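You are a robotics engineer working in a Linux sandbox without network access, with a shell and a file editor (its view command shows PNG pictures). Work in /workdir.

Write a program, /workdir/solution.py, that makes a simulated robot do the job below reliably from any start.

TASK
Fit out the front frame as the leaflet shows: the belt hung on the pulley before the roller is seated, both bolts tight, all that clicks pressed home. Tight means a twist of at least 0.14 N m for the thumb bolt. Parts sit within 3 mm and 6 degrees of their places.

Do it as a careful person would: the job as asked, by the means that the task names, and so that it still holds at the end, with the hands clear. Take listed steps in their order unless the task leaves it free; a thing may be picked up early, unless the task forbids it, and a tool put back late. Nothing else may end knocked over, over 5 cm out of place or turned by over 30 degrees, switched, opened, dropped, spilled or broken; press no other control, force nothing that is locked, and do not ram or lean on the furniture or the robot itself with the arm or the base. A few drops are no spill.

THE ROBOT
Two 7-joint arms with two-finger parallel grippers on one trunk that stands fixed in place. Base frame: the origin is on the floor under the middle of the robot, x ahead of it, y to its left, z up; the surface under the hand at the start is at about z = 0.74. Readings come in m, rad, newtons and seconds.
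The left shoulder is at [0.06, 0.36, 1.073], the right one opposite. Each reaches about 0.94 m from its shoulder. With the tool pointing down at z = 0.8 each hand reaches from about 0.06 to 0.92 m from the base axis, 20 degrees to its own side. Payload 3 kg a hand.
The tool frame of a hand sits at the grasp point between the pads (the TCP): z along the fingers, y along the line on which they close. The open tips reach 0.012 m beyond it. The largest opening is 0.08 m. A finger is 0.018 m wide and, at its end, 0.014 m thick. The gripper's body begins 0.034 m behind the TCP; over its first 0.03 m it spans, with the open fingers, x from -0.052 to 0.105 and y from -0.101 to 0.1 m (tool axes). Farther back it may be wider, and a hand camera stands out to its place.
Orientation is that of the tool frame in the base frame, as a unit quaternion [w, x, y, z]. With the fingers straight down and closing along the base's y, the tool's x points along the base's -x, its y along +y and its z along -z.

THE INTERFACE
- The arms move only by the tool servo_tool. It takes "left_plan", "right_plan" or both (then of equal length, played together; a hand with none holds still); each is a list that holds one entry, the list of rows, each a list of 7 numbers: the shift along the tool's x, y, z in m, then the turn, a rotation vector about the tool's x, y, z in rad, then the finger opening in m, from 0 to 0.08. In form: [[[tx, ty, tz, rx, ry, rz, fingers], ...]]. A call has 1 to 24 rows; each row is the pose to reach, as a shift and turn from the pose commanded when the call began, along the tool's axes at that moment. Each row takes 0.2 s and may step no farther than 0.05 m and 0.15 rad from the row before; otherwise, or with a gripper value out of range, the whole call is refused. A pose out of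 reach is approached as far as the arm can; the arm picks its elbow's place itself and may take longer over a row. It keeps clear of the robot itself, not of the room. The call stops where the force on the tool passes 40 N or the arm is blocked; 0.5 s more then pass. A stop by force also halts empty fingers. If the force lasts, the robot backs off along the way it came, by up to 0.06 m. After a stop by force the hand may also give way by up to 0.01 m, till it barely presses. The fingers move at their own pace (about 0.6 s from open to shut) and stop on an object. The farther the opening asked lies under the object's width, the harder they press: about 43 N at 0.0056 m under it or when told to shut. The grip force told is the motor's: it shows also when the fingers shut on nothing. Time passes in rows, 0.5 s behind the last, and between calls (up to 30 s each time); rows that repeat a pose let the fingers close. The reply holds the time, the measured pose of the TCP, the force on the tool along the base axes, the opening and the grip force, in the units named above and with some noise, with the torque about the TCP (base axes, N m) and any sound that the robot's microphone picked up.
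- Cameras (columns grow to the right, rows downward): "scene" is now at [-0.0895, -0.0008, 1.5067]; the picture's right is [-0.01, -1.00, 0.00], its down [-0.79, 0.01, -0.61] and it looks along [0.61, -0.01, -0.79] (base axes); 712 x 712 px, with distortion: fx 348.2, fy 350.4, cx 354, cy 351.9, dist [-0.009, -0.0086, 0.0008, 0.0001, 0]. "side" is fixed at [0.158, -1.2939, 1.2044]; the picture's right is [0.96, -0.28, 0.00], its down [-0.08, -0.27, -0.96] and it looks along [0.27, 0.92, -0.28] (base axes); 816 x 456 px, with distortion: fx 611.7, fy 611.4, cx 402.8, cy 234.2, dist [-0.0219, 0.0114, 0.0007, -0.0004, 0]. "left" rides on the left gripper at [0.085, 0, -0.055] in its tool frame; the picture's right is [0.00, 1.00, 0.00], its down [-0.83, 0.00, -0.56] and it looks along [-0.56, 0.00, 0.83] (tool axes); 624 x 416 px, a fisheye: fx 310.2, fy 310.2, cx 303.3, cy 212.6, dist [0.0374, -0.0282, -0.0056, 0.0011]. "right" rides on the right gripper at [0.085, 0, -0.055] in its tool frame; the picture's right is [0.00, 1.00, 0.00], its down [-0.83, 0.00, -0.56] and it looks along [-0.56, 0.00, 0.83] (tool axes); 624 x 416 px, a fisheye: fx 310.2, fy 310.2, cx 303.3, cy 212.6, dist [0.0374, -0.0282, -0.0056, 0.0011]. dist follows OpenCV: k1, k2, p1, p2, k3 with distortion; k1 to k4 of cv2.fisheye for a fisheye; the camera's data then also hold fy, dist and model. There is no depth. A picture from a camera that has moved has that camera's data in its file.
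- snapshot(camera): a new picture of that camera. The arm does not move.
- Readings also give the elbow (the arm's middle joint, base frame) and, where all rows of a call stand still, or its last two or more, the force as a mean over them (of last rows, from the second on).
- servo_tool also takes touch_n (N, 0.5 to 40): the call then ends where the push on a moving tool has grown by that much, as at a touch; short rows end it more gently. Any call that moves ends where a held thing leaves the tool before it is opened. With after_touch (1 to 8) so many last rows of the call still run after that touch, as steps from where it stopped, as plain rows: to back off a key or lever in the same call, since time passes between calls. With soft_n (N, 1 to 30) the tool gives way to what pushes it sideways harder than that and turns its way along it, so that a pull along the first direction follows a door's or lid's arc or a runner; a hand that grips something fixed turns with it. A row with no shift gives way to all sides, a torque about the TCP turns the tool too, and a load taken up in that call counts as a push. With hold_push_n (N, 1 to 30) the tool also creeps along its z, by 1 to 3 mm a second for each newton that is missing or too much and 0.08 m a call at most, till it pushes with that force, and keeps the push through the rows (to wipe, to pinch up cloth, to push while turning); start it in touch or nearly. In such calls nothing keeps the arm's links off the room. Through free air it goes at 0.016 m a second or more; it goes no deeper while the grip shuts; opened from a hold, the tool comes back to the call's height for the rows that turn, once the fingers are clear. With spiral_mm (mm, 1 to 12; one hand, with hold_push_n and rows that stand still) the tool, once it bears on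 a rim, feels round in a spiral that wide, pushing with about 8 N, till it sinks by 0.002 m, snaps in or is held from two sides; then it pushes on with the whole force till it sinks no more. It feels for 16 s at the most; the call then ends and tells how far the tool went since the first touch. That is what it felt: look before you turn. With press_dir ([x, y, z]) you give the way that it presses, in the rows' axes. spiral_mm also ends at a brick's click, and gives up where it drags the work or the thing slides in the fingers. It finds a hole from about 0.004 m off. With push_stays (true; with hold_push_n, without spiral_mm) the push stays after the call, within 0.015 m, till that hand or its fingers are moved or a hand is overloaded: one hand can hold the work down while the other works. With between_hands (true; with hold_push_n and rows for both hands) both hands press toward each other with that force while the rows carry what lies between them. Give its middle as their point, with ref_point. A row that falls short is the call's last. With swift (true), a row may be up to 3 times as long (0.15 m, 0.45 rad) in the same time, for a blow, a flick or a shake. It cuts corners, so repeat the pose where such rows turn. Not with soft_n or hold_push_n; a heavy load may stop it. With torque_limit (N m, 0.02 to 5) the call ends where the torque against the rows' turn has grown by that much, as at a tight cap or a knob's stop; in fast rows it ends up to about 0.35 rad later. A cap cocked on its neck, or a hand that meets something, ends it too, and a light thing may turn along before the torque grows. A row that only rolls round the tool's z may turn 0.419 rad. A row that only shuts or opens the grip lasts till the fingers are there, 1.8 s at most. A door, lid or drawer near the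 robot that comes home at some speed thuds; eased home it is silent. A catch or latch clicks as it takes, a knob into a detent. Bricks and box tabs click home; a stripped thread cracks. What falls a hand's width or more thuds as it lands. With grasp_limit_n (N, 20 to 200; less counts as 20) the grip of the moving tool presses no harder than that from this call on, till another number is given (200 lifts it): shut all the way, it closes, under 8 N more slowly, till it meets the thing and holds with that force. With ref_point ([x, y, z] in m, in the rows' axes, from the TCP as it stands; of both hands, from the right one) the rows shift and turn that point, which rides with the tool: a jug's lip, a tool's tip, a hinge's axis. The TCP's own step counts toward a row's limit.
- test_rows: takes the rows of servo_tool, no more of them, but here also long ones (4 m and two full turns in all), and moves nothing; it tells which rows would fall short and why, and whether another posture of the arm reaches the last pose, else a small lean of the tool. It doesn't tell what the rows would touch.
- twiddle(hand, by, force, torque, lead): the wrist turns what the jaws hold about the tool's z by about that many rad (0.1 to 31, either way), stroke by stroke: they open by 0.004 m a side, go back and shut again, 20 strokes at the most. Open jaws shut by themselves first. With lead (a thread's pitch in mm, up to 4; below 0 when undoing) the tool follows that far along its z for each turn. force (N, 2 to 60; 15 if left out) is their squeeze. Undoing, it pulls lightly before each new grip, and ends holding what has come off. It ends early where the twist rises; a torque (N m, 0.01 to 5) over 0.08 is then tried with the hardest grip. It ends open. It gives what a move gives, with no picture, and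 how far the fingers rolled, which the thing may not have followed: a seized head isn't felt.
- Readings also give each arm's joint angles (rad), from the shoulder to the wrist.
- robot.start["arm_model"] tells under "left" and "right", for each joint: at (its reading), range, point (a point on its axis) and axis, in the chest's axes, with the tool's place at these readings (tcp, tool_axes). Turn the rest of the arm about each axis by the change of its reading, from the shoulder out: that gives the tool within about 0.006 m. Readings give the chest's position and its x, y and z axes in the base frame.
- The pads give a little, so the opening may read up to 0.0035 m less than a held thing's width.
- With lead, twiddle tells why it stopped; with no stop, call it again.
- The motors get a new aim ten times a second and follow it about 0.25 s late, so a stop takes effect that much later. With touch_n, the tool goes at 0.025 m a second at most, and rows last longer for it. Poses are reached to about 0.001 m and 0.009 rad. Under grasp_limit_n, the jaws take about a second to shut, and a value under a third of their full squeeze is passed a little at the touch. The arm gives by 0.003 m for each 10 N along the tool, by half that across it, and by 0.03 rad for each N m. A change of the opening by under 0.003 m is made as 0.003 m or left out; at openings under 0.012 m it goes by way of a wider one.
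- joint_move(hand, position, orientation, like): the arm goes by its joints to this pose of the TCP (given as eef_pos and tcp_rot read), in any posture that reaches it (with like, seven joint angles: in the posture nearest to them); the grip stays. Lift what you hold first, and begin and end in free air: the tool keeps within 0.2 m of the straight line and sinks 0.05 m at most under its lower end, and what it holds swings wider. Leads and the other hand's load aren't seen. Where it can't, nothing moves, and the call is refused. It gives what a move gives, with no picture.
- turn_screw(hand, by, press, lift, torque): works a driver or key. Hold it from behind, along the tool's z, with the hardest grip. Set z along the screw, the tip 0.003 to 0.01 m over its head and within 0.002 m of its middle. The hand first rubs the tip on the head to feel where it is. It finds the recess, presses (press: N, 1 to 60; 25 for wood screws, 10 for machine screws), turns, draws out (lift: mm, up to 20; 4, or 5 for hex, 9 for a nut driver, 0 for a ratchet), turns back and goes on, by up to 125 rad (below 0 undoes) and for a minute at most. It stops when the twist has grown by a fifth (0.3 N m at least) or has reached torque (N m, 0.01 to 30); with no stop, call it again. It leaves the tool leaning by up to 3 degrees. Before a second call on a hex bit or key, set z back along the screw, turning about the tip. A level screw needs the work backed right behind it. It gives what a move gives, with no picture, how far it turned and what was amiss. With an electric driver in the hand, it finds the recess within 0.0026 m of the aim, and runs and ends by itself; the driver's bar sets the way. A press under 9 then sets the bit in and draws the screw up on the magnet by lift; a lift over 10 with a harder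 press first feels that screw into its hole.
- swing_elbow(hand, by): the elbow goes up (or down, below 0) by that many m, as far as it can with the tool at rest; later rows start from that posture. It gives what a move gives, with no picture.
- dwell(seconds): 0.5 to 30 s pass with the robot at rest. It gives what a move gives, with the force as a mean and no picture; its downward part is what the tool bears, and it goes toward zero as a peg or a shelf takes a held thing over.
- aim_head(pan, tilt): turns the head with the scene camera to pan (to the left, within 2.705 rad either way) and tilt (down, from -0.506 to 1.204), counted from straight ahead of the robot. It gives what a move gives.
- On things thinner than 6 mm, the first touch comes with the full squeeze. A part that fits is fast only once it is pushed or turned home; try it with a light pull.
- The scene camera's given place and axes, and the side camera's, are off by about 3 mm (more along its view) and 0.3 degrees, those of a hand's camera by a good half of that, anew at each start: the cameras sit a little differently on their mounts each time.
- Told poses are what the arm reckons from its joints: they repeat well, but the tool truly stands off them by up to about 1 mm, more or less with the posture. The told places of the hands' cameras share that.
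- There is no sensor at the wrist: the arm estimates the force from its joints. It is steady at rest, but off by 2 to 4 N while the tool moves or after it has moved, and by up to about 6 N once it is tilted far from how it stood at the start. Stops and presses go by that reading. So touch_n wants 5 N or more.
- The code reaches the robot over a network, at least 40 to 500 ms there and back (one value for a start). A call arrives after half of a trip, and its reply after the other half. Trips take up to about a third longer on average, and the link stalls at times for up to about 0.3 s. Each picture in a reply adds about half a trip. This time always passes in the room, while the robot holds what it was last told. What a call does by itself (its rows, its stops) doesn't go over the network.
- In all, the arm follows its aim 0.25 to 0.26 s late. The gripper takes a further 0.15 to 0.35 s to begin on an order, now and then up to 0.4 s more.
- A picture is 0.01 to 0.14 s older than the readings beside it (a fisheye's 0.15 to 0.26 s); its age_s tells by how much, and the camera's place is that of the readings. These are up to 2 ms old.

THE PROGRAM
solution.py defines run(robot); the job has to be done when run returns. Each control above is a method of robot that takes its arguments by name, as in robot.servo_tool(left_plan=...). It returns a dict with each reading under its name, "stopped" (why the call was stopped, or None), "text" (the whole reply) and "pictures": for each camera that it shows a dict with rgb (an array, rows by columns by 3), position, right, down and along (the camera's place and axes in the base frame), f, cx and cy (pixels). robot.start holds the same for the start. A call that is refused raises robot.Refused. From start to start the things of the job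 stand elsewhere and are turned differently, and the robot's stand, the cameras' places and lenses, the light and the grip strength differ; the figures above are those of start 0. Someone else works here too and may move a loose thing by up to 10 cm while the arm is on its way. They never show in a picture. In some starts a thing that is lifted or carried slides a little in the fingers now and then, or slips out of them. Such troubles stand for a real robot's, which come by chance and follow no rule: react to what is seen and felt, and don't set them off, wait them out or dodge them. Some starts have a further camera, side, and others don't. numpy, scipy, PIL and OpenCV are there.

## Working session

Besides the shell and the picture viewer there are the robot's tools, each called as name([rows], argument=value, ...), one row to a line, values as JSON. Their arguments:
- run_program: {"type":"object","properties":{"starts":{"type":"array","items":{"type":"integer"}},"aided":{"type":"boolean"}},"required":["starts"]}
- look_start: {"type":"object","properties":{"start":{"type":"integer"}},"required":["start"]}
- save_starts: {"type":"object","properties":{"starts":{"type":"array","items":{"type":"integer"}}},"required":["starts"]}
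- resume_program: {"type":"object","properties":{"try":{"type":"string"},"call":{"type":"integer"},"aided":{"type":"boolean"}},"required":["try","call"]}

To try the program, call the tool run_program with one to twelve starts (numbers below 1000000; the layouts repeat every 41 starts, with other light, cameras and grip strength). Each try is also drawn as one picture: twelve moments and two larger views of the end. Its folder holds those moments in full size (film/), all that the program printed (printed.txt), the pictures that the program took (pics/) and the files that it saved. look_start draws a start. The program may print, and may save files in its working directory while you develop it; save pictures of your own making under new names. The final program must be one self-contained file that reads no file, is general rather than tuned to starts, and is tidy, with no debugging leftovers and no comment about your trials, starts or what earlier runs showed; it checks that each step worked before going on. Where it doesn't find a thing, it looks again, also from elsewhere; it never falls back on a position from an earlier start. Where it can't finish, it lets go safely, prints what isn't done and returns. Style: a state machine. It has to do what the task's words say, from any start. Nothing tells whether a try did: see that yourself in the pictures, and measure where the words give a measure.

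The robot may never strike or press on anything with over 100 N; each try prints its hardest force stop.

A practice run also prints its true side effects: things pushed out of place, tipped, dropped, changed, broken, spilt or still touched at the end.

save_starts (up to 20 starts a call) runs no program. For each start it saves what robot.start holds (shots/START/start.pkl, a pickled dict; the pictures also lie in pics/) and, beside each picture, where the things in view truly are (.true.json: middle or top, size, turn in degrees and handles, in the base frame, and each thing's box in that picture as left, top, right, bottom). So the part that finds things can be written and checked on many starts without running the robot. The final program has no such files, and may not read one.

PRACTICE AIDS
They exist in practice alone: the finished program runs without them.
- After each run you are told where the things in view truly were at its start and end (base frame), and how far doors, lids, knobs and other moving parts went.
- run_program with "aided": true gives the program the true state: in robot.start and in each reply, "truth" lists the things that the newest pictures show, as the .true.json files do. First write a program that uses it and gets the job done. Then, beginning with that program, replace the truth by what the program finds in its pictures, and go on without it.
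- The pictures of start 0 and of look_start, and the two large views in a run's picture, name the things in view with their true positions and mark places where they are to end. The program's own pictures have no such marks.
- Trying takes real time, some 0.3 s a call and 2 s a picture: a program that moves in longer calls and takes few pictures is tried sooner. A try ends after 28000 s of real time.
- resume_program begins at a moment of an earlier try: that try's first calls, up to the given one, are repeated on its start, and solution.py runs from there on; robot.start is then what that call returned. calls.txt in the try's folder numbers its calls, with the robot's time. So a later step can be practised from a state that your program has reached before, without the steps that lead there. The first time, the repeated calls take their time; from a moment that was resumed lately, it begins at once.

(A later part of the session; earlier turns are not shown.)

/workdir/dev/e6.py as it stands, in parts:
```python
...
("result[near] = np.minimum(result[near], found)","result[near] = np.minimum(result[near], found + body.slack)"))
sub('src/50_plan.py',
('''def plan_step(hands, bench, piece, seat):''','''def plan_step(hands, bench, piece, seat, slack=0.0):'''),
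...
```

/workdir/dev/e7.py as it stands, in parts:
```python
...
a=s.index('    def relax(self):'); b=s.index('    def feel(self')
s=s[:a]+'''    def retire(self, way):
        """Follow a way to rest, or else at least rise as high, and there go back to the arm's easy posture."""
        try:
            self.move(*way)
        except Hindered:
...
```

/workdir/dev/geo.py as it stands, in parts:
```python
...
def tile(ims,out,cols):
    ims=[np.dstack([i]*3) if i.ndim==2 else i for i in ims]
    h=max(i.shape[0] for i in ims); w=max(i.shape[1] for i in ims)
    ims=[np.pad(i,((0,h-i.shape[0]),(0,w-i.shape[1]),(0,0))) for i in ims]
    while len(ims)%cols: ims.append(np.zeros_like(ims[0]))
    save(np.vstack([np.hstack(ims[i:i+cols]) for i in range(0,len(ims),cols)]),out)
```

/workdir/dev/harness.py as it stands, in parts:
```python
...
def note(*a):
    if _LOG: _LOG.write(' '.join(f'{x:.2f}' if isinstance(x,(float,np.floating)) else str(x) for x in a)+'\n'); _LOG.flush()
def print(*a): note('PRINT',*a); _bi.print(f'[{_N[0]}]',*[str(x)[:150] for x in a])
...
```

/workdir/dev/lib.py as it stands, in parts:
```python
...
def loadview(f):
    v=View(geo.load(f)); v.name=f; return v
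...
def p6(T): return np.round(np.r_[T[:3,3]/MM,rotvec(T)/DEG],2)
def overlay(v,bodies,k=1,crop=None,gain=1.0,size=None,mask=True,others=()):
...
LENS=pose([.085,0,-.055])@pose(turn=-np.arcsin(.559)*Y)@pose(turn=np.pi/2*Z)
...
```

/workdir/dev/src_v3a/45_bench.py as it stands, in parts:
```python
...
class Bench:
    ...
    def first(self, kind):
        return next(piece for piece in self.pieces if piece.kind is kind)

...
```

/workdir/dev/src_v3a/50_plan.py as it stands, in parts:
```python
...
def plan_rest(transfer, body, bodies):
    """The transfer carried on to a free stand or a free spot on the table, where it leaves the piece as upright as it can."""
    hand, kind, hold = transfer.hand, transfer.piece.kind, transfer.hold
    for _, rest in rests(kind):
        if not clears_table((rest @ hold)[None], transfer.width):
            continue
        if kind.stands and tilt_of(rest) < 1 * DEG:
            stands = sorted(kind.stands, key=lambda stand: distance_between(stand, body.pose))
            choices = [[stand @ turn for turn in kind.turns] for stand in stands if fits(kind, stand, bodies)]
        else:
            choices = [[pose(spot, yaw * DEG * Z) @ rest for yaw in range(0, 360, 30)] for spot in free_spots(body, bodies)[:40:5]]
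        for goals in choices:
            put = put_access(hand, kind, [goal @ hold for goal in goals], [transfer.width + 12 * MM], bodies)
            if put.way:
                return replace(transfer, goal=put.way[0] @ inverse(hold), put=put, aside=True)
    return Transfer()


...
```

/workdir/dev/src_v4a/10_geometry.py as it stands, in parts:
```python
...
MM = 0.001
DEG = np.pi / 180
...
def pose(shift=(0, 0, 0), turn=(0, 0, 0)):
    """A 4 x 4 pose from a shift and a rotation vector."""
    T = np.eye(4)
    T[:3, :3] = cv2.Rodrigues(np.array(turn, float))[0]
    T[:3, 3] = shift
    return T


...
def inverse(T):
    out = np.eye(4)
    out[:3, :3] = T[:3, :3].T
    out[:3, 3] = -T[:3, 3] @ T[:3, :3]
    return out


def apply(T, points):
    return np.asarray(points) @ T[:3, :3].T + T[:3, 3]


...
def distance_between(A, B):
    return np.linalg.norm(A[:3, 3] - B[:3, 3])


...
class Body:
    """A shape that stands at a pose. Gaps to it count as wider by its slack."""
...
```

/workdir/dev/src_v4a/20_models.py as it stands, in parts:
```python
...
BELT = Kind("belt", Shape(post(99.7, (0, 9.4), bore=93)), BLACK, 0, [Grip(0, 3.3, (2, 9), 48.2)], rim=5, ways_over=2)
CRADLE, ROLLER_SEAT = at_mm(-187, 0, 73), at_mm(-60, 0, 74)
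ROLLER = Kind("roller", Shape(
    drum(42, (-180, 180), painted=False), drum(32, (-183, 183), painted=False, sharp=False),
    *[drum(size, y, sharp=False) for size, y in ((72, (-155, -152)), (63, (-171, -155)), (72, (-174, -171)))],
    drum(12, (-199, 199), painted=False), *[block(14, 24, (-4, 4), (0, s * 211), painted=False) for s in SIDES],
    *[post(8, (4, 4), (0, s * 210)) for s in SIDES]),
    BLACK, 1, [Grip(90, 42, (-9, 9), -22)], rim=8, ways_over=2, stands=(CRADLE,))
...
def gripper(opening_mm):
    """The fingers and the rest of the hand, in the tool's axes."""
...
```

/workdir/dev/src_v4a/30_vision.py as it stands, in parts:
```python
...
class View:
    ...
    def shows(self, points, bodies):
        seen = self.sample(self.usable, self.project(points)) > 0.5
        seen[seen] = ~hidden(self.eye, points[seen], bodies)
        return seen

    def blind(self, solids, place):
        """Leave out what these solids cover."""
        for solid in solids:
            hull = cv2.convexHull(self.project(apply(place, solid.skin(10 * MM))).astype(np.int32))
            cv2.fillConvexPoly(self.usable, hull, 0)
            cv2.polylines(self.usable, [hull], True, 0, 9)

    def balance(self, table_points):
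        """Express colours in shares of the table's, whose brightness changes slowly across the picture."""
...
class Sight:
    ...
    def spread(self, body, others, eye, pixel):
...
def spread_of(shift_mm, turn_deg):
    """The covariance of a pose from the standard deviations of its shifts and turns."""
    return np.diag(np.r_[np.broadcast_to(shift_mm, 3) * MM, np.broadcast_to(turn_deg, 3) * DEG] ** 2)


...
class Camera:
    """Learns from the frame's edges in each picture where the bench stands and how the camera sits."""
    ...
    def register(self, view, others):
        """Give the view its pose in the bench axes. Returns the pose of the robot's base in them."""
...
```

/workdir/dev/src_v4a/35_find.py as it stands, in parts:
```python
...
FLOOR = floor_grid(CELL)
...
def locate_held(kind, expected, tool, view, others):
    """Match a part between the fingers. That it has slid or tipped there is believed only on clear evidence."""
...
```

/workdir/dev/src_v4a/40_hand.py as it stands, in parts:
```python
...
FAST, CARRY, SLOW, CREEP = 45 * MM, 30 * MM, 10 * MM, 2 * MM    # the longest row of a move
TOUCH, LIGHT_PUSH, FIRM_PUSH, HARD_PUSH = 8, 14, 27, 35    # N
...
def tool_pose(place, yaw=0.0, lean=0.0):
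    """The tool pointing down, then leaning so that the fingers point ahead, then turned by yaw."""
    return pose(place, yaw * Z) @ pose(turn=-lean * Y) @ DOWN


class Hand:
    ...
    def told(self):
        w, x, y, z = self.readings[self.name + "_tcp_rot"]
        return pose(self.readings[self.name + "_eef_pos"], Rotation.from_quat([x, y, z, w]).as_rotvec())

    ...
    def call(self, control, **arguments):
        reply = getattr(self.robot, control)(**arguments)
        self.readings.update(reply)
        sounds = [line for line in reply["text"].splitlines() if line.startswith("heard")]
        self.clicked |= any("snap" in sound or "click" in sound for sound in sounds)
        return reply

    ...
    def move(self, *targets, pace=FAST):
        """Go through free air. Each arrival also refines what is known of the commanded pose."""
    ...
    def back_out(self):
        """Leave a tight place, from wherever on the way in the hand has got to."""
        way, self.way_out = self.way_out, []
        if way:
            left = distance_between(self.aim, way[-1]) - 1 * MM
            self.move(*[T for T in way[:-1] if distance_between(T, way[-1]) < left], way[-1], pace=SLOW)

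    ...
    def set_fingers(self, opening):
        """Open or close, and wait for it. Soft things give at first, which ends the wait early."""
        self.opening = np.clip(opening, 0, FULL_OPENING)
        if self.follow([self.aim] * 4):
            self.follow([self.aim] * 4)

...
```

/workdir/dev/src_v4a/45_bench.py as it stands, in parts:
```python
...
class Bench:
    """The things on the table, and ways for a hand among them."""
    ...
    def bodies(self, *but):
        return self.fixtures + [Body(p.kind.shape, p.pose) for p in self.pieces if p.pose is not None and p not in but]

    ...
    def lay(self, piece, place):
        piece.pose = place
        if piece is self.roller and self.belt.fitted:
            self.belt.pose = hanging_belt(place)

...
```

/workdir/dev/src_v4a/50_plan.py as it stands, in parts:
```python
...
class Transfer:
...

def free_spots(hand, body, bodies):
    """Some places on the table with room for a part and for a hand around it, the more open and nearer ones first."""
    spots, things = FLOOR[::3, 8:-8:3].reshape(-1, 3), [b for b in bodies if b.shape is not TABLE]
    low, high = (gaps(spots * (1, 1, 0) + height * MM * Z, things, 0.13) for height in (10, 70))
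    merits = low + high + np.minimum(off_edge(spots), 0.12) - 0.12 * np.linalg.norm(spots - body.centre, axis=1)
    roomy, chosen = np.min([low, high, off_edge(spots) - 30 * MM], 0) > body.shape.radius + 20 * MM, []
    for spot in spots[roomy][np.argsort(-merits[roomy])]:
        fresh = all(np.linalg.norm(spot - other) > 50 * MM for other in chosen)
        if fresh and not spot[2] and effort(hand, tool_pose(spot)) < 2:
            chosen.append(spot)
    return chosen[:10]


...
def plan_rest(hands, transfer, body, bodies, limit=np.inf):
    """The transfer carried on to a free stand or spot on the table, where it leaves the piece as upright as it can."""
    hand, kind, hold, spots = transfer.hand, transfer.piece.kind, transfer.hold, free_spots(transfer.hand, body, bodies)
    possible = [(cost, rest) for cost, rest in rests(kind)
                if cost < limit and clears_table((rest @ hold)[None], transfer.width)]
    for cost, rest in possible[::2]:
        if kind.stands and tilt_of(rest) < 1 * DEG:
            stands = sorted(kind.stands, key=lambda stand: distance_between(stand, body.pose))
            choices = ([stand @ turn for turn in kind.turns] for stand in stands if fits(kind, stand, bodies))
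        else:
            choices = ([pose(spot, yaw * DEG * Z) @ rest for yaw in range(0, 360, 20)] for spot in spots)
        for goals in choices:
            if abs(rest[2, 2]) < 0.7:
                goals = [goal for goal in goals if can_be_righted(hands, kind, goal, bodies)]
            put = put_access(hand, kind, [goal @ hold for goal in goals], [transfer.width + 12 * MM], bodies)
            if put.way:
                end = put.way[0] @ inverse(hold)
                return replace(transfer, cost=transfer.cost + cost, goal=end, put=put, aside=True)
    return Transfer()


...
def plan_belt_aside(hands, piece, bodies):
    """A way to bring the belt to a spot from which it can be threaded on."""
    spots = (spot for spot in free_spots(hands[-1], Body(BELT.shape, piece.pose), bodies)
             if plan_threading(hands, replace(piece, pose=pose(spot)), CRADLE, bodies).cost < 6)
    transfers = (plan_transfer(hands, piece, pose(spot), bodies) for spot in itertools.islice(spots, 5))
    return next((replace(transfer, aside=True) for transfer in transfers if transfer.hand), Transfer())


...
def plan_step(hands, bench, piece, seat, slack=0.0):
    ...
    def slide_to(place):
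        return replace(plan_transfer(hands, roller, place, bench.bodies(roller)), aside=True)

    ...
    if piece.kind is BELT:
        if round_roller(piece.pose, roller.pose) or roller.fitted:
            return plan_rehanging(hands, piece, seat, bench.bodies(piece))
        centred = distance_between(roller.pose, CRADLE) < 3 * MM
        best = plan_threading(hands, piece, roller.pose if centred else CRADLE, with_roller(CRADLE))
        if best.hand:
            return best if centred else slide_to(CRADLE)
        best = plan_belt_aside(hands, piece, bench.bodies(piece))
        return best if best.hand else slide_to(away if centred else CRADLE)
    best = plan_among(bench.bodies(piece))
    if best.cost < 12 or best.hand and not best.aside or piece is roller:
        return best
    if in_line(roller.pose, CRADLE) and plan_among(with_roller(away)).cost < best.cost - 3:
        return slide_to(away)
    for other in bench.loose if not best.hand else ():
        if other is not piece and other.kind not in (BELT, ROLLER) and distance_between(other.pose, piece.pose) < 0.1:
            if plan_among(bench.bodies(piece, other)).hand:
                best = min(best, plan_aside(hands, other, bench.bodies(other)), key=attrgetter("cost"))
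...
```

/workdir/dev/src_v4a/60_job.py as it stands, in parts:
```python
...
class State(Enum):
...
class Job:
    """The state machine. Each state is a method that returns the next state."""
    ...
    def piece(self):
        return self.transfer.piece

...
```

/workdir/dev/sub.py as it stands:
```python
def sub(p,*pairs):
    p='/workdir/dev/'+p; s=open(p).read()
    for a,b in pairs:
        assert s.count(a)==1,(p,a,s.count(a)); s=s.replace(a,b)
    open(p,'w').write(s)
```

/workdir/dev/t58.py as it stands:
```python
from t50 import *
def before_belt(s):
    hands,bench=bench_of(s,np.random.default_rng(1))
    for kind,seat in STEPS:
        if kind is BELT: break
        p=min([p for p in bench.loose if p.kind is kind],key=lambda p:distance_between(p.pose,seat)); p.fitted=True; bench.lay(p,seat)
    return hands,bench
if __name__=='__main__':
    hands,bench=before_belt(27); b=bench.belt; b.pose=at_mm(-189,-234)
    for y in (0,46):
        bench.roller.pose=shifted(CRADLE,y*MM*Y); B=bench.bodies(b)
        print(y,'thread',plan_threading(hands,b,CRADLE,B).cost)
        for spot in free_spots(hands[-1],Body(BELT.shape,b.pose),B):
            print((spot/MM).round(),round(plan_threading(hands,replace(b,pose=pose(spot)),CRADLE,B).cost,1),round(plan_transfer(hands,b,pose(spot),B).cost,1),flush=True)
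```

```bash
cd /workdir/dev; cat > ed.py <<'E'
from sub import sub
sub('src/50_plan.py',
('''def free_spots(hand, body, bodies):
    """Some places on the table with room for a part and for a hand around it, the more open and nearer ones first."""''',
'''def free_spots(hand, near, radius, bodies):
    """Some places on the table with room for a part and for a hand around it, the more open and nearer ones first."""'''),
('np.linalg.norm(spots - body.centre, axis=1)','np.linalg.norm(spots - near, axis=1)'),
('> body.shape.radius + 20 * MM, []','> radius + 20 * MM, []'),
('''    hand, kind, hold, spots = transfer.hand, transfer.piece.kind, transfer.hold, free_spots(transfer.hand, body, bodies)
''','''    hand, kind, hold = transfer.hand, transfer.piece.kind, transfer.hold
    spots = free_spots(hand, body.centre, body.shape.radius, bodies)
'''),
('free_spots(hands[-1], Body(BELT.shape, piece.pose), bodies)','free_spots(hands[-1], piece.pose[:3, 3], 40 * MM, bodies)'),
('''        return best if best.hand else slide_to(away if centred else CRADLE)
''','''        return best if best.hand or distance_between(roller.pose, away) < 3 * MM else slide_to(away)
'''))
E
python ed.py; sed -i 's/free_spots(hands\[-1\],Body(BELT.shape,b.pose),B)/free_spots(hands[-1],b.pose[:3,3],.04,B)/; s/at_mm(-189,-234)/at_mm(-189,-231)/' t58.py; OMP_NUM_THREADS=1 timeout 300 python t58.py
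cat > t59.py <<'E'
from drops import *
hold = tool_pose((48.2 * MM, 0, 14.5 * MM), 90 * DEG, -45 * DEG) @ pose(-3 * MM * Z)
d='/workdir/runs/039_start68/pics/'; B=Bench().bodies()+[Body(ROLLER.shape,CRADLE)]; cam=Camera(pose((.65,.035,.74)),spread_of((1.5,1.5,3),.2)); cam.spread[:6,:6]=spread_of(1,.05)
fs=[f for f in sorted(glob.glob(d+'*_right.png'))[1:] if int(f[-13:-10])<=391]
for f in fs[:5]+fs[-2:]:
    v=loadview(f); w=2 if '391' in f else 80; v.blind(gripper(w)[0].solids,v.told@inverse(LENS@cam.mount)); base=cam.register(v,B[1:])
table = FLOOR[::2, ::2].reshape(-1, 3) * (1, 1, 0) + 2 * MM * Z
v.balance(table[v.shows(table,B)]); tool=base@v.told@inverse(LENS); exp=tool@inverse(hold)
locate_held(BELT,exp,tool,v,B); pads=tool@pose(3*MM*Z)
for m in locate_held.dbg: print(round(m.score,2),p6(inverse(pads)@m.pose@inverse(exp)@pads),apply(m.pose,BELT.shape.centre)/MM,m.pose[:3,2])
print(apply(exp,BELT.shape.centre)/MM,exp[:3,2],v.frame_score)
tile([overlay(v,[Body(BELT.shape,P),B[-1]],2.2,apply(exp,BELT.shape.centre),1.5,(700,560),mask=False) for P in (exp,locate_held.dbg[2].pose)],'/tmp/a.png',2)
E
OMP_NUM_THREADS=1 python t59.py
```

```text
0 thread 8.900733518046811
[-177. -345.    0.] 0.5 10.6
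[-141. -309.    0.] 0.7 10.8
[-159. -399.    0.] 0.6 11.5
[ 183. -417.    0.] inf 11.7
[ 129. -417.    0.] 7.1 11.7
[ -87. -111.    0.] inf 11.6
[-87. -57.   0.] inf 11.6
[-87.  -3.   0.] 4.8 10.4
[-87.  51.   0.] 5.9 inf
[-87. 105.   0.] 2.7 inf
46 thread 1.1051287246594046
[-177. -327.    0.] 0.5 0.3
[-177. -381.    0.] 0.5 0.3
[-123. -327.    0.] 0.9 0.3
[ 183. -417.    0.] inf 0.4
[-177. -273.    0.] 0.7 0.3
[ 129. -417.    0.] 7.1 0.3
[-87. -57.   0.] inf 3.4
[ -69. -111.    0.] inf 1.8
[-87.  -3.   0.] 6.6 0.9
[-87.  51.   0.] 5.9 1.9
1.66 [-0.41  0.58 -0.27 -0.54 -0.24 -0.41] [-193.44 -249.61   78.75] [ 0.15 -0.99 -0.01]
1.65 [ 0.49  0.23 -1.99 -0.01  0.32  0.13] [-192.85 -250.75   79.29] [ 0.14 -0.99  0.  ]
1.65 [ 0.49  0.23 -1.99 -0.01  0.32  0.13] [-192.85 -250.75   79.29] [ 0.14 -0.99  0.  ]
[-192.76 -249.03   78.23] [ 0.14 -0.99 -0.  ] 1.8807233575298044
```

```bash
cd /workdir/dev; cat > exp10.py <<'E'
def _release(self):
    hand,piece,transfer=self.hand,self.piece,self.transfer
    if piece.kind is BELT and not transfer.aside:
        note('STAGE threaded'); hand.call('snapshot',camera=hand.name)
        hand.set_fingers(transfer.put.opening + max(hand.width - transfer.width, 0))
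        note('STAGE open'); hand.call('snapshot',camera=hand.name)
        for T in hand.way_out[:-1]:
            hand.move(T,pace=SLOW); note('STAGE back'); hand.call('snapshot',camera=hand.name)
        self.holding=False; self.bench.lay(piece,self.seat); hand.back_out(); return State.INSPECT
    return _rel0(self)
_rel0=Job.release; Job.release=_release
E
python build.py skip=module,capacitor,pad,sensor,breaker,grommet,switch,wheel,hood stop=roller CAP=140 exp10.py; cat > bs.sh <<'E'
for f in /workdir/runs/$1*/log.txt; do echo -n "$(basename $(dirname $f)):"; awk '/^== THREAD/{on=1; printf "\n"} /^== EXAMINE/{on=0} on&&/^STAGE/{printf " | %s %s",$2,p} on&&/servo_tool/{match($0,/p=\[[^]]*\]/); p=substr($0,RSTART+2,RLENGTH-2); if(/TOUCH/) printf " TOUCH"} on&&/TRUE ribbed/{sub(/.*belt /,""); sub(/ \[[^]]*\]$/,""); printf " B%s",$0}' $f | sed -E 's/\.0\b//g; s/, /,/g; s/ yaw / y/g; s/ tilt / t/g'; echo; done
E
chmod +x bs.sh
```

```text
2653 lines
```

run_program(starts=[68,38,44,27], aided=true)

```text
start 68: the program ran to its end; ended at 123 s after 55 calls; force stops 0; side effects: none; picture: runs/040_start68/film.png
truly, at the start (base frame, m): drive roller middle [0.463, 0.035, 0.813], turned -90.0 degrees; ribbed belt middle [0.471, -0.342, 0.744], turned -95.0 degrees; frame wheel middle [0.59, 0.44, 0.769], turned -90.0 degrees; motor pad middle [0.82, 0.38, 0.749], turned -56.0 degrees; frame wheel middle [0.59, -0.37, 0.769], turned -90.0 degrees; motor pad middle [0.769, -0.36, 0.749], turned -127.0 degrees; finned power module middle [0.459, 0.409, 0.755], turned -76.0 degrees; capacitor middle [0.534, 0.458, 0.758], turned -94.0 degrees; cord grommet middle [0.445, 0.259, 0.751], turned -17.0 degrees; wheel hood middle [0.593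, 0.359, 0.754], turned -81.0 degrees; deck cushion middle [0.658, 0.307, 0.747], turned -82.0 degrees; corner bumper middle [0.734, 0.362, 0.75], turned -67.0 degrees; thumb bolt middle [0.675, 0.44, 0.763], turned -90.0 degrees; wheel hood middle [0.594, -0.304, 0.754], turned -81.0 degrees; deck cushion middle [0.607, -0.247, 0.747], turned -84.0 degrees; corner bumper middle [0.79, -0.29, 0.75], turned -61.0 degrees
truly, at the end (base frame, m): drive roller middle [0.463, 0.035, 0.813], turned -90.0 degrees; ribbed belt middle [0.463, -0.129, 0.8], turned 0.0 degrees; frame wheel middle [0.59, 0.44, 0.769], turned -90.0 degrees; motor pad middle [0.82, 0.38, 0.749], turned -56.0 degrees; frame wheel middle [0.59, -0.37, 0.769], turned -90.0 degrees; motor pad middle [0.769, -0.36, 0.749], turned -127.0 degrees; finned power module middle [0.459, 0.409, 0.755], turned -76.0 degrees; capacitor middle [0.534, 0.458, 0.758], turned -94.0 degrees; cord grommet middle [0.445, 0.259, 0.751], turned -17.0 degrees; wheel hood middle [0.593, 0.359, 0.754], turned -81.0 degrees; deck cushion middle [0.658, 0.307, 0.747], turned -82.0 degrees; corner bumper middle [0.734, 0.362, 0.75], turned -67.0 degrees; thumb bolt middle [0.675, 0.44, 0.763], turned -90.0 degrees; wheel hood middle [0.594, -0.304, 0.754], turned -81.0 degrees; deck cushion middle [0.607, -0.247, 0.747], turned -84.0 degrees; corner bumper middle [0.79, -0.29, 0.75], turned -61.0 degrees
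[55] stopped as set
calls 55 clock 122.7 wall 138 cpu 31

start 38: the program ran to its end; ended at 227 s after 94 calls; force stops 0; side effects: none; picture: runs/040_start38/film.png
truly, at the start (base frame, m): drive roller middle [0.313, -0.015, 0.813], turned -90.0 degrees; ribbed belt middle [0.33, -0.409, 0.744], turned -67.0 degrees; frame wheel middle [0.44, 0.39, 0.769], turned -90.0 degrees; motor pad middle [0.658, 0.359, 0.749], turned -62.0 degrees; frame wheel middle [0.44, -0.42, 0.769], turned -90.0 degrees; motor pad middle [0.643, -0.391, 0.749], turned -113.0 degrees; finned power module middle [0.31, 0.35, 0.755], turned -86.0 degrees; capacitor middle [0.376, 0.411, 0.758], turned -59.0 degrees; cord grommet middle [0.371, 0.299, 0.751], turned 0.0 degrees; wheel hood middle [0.47, 0.295, 0.754], turned -103.0 degrees; deck cushion middle [0.55, 0.259, 0.747], turned -84.0 degrees; corner bumper middle [0.62, 0.254, 0.75], turned -105.0 degrees; thumb bolt middle [0.525, 0.39, 0.763], turned -90.0 degrees; wheel hood middle [0.454, -0.301, 0.754], turned -90.0 degrees; deck cushion middle [0.574, -0.299, 0.747], turned -78.0 degrees; corner bumper middle [0.644, -0.294, 0.75], turned -75.0 degrees
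truly, at the end (base frame, m): drive roller middle [0.313, -0.015, 0.814], turned -90.0 degrees; ribbed belt middle [0.313, -0.178, 0.8], turned 0.0 degrees; frame wheel middle [0.44, 0.39, 0.769], turned -90.0 degrees; motor pad middle [0.658, 0.359, 0.749], turned -62.0 degrees; frame wheel middle [0.44, -0.42, 0.769], turned -90.0 degrees; motor pad middle [0.643, -0.391, 0.749], turned -113.0 degrees; finned power module middle [0.31, 0.35, 0.755], turned -86.0 degrees; capacitor middle [0.376, 0.411, 0.758], turned -59.0 degrees; cord grommet middle [0.371, 0.299, 0.751], turned 0.0 degrees; wheel hood middle [0.47, 0.295, 0.754], turned -103.0 degrees; deck cushion middle [0.55, 0.259, 0.747], turned -84.0 degrees; corner bumper middle [0.62, 0.254, 0.75], turned -105.0 degrees; thumb bolt middle [0.525, 0.39, 0.763], turned -90.0 degrees; wheel hood middle [0.454, -0.301, 0.754], turned -90.0 degrees; deck cushion middle [0.574, -0.299, 0.747], turned -78.0 degrees; corner bumper middle [0.644, -0.294, 0.75], turned -75.0 degrees
[94] stopped as set
calls 94 clock 227.1 wall 236 cpu 48

start 44: the program ran to its end; ended at 156 s after 60 calls; force stops 0; side effects: none; picture: runs/040_start44/film.png
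truly, at the start (base frame, m): drive roller middle [0.313, -0.015, 0.813], turned -90.0 degrees; ribbed belt middle [0.333, -0.388, 0.744], turned -86.0 degrees; frame wheel middle [0.44, 0.39, 0.769], turned -90.0 degrees; motor pad middle [0.657, 0.367, 0.749], turned -99.0 degrees; frame wheel middle [0.44, -0.42, 0.769], turned -90.0 degrees; motor pad middle [0.579, -0.469, 0.749], turned -69.0 degrees; finned power module middle [0.297, 0.37, 0.755], turned -76.0 degrees; capacitor middle [0.386, 0.349, 0.758], turned -83.0 degrees; cord grommet middle [0.347, 0.268, 0.751], turned 11.0 degrees; wheel hood middle [0.45, 0.314, 0.754], turned -96.0 degrees; deck cushion middle [0.488, 0.247, 0.747], turned -103.0 degrees; corner bumper middle [0.704, 0.274, 0.75], turned -95.0 degrees; thumb bolt middle [0.525, 0.39, 0.763], turned -90.0 degrees; wheel hood middle [0.471, -0.327, 0.754], turned -109.0 degrees; deck cushion middle [0.557, -0.341, 0.747], turned -69.0 degrees; corner bumper middle [0.617, -0.326, 0.75], turned -57.0 degrees
truly, at the end (base frame, m): drive roller middle [0.313, -0.015, 0.813], turned -90.0 degrees; ribbed belt middle [0.313, -0.178, 0.8], turned 0.0 degrees; frame wheel middle [0.44, 0.39, 0.769], turned -90.0 degrees; motor pad middle [0.657, 0.367, 0.749], turned -99.0 degrees; frame wheel middle [0.44, -0.42, 0.769], turned -90.0 degrees; motor pad middle [0.579, -0.469, 0.749], turned -69.0 degrees; finned power module middle [0.297, 0.37, 0.755], turned -76.0 degrees; capacitor middle [0.386, 0.349, 0.758], turned -83.0 degrees; cord grommet middle [0.347, 0.268, 0.751], turned 11.0 degrees; wheel hood middle [0.45, 0.314, 0.754], turned -96.0 degrees; deck cushion middle [0.488, 0.247, 0.747], turned -103.0 degrees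; corner bumper middle [0.704, 0.274, 0.75], turned -95.0 degrees; thumb bolt middle [0.525, 0.39, 0.763], turned -90.0 degrees; wheel hood middle [0.471, -0.327, 0.754], turned -109.0 degrees; deck cushion middle [0.557, -0.341, 0.747], turned -69.0 degrees; corner bumper middle [0.617, -0.326, 0.75], turned -57.0 degrees
[60] stopped as set
calls 60 clock 155.9 wall 151 cpu 30

start 27: the program ran to its end; ended at 320 s after 130 calls; force stops 0; side effects: none; picture: runs/040_start27/film.png
truly, at the start (base frame, m): drive roller middle [0.463, 0.035, 0.813], turned -90.0 degrees; ribbed belt middle [0.471, -0.342, 0.744], turned -95.0 degrees; frame wheel middle [0.59, 0.44, 0.769], turned -90.0 degrees; motor pad middle [0.82, 0.38, 0.749], turned -56.0 degrees; frame wheel middle [0.59, -0.37, 0.769], turned -90.0 degrees; motor pad middle [0.769, -0.36, 0.749], turned -127.0 degrees; finned power module middle [0.459, 0.409, 0.755], turned -76.0 degrees; capacitor middle [0.534, 0.458, 0.758], turned -94.0 degrees; cord grommet middle [0.445, 0.259, 0.751], turned -17.0 degrees; wheel hood middle [0.593, 0.359, 0.754], turned -81.0 degrees; deck cushion middle [0.658, 0.307, 0.747], turned -82.0 degrees; corner bumper middle [0.734, 0.362, 0.75], turned -67.0 degrees; thumb bolt middle [0.675, 0.44, 0.763], turned -90.0 degrees; wheel hood middle [0.594, -0.304, 0.754], turned -81.0 degrees; deck cushion middle [0.607, -0.247, 0.747], turned -84.0 degrees; corner bumper middle [0.79, -0.29, 0.75], turned -61.0 degrees
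truly, at the end (base frame, m): drive roller middle [0.463, 0.035, 0.813], turned -90.0 degrees; ribbed belt middle [0.463, -0.128, 0.799], turned 0.0 degrees; frame wheel middle [0.59, 0.44, 0.769], turned -90.0 degrees; motor pad middle [0.82, 0.38, 0.749], turned -56.0 degrees; frame wheel middle [0.59, -0.37, 0.769], turned -90.0 degrees; motor pad middle [0.769, -0.36, 0.749], turned -127.0 degrees; finned power module middle [0.459, 0.409, 0.755], turned -76.0 degrees; capacitor middle [0.534, 0.458, 0.758], turned -94.0 degrees; cord grommet middle [0.445, 0.259, 0.751], turned -17.0 degrees; wheel hood middle [0.593, 0.359, 0.754], turned -81.0 degrees; deck cushion middle [0.658, 0.307, 0.747], turned -82.0 degrees; corner bumper middle [0.734, 0.362, 0.75], turned -67.0 degrees; thumb bolt middle [0.675, 0.44, 0.763], turned -90.0 degrees; wheel hood middle [0.594, -0.304, 0.754], turned -81.0 degrees; deck cushion middle [0.607, -0.247, 0.747], turned -84.0 degrees; corner bumper middle [0.79, -0.29, 0.75], turned -61.0 degrees
[130] stopped as set
calls 130 clock 319.9 wall 315 cpu 64
```

```bash
cd /workdir/dev; ./bs.sh 040
```

```text
040_start27:
 | threaded [-128.2,-175.3,80.2] B[-176,-163,73] y0.00 t90 | open [-128.3,-175.3,80.3] B[-177,-161,64] y3.00 t90 | back [-128.1,-181.5,85.8] B[-185,-154,63] y-2.00 t100 | back [-129,-186.9,91.4] B[-187,-158,62] y-1.00 t95 B[-187,-158,62] y-1.00 t95
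040_start38:
 | threaded [-128.1,-175.8,79.4] B[-176,-163,74] y1.00 t89 | open [-127.6,-175.8,79.5] B[-176,-164,65] y4.00 t88 | back [-127.9,-181.8,85.3] B[-175,-166,67] y0.00 t89 | back [-129.4,-186.5,91.3] B[-175,-168,69] y-4.00 t90 B[-187,-174,63] y-6.00 t88
040_start44:
 | threaded [-127.9,-175.7,79.7] B[-176,-163,73] y0.00 t90 | open [-128.4,-175.7,79.8] B[-176,-163,65] y2.00 t89 | back [-128.5,-181.5,85.2] B[-175,-166,68] y0.00 t87 | back [-129.3,-187.8,91] B[-174,-170,71] y-3.00 t87 B[-187,-163,60] y0.00 t90
040_start68:
 | threaded [-127.4,-175.6,80] B[-176,-163,73] y0.00 t90 | open [-127.4,-175.6,80] B[-176,-163,64] y3.00 t89 | back [-128.1,-181.9,85.2] B[-176,-164,66] y-1.00 t90 | back [-128.6,-186.8,91.1] B[-181,-164,61] y1.00 t90 B[-187,-164,60] y0.00 t90
```

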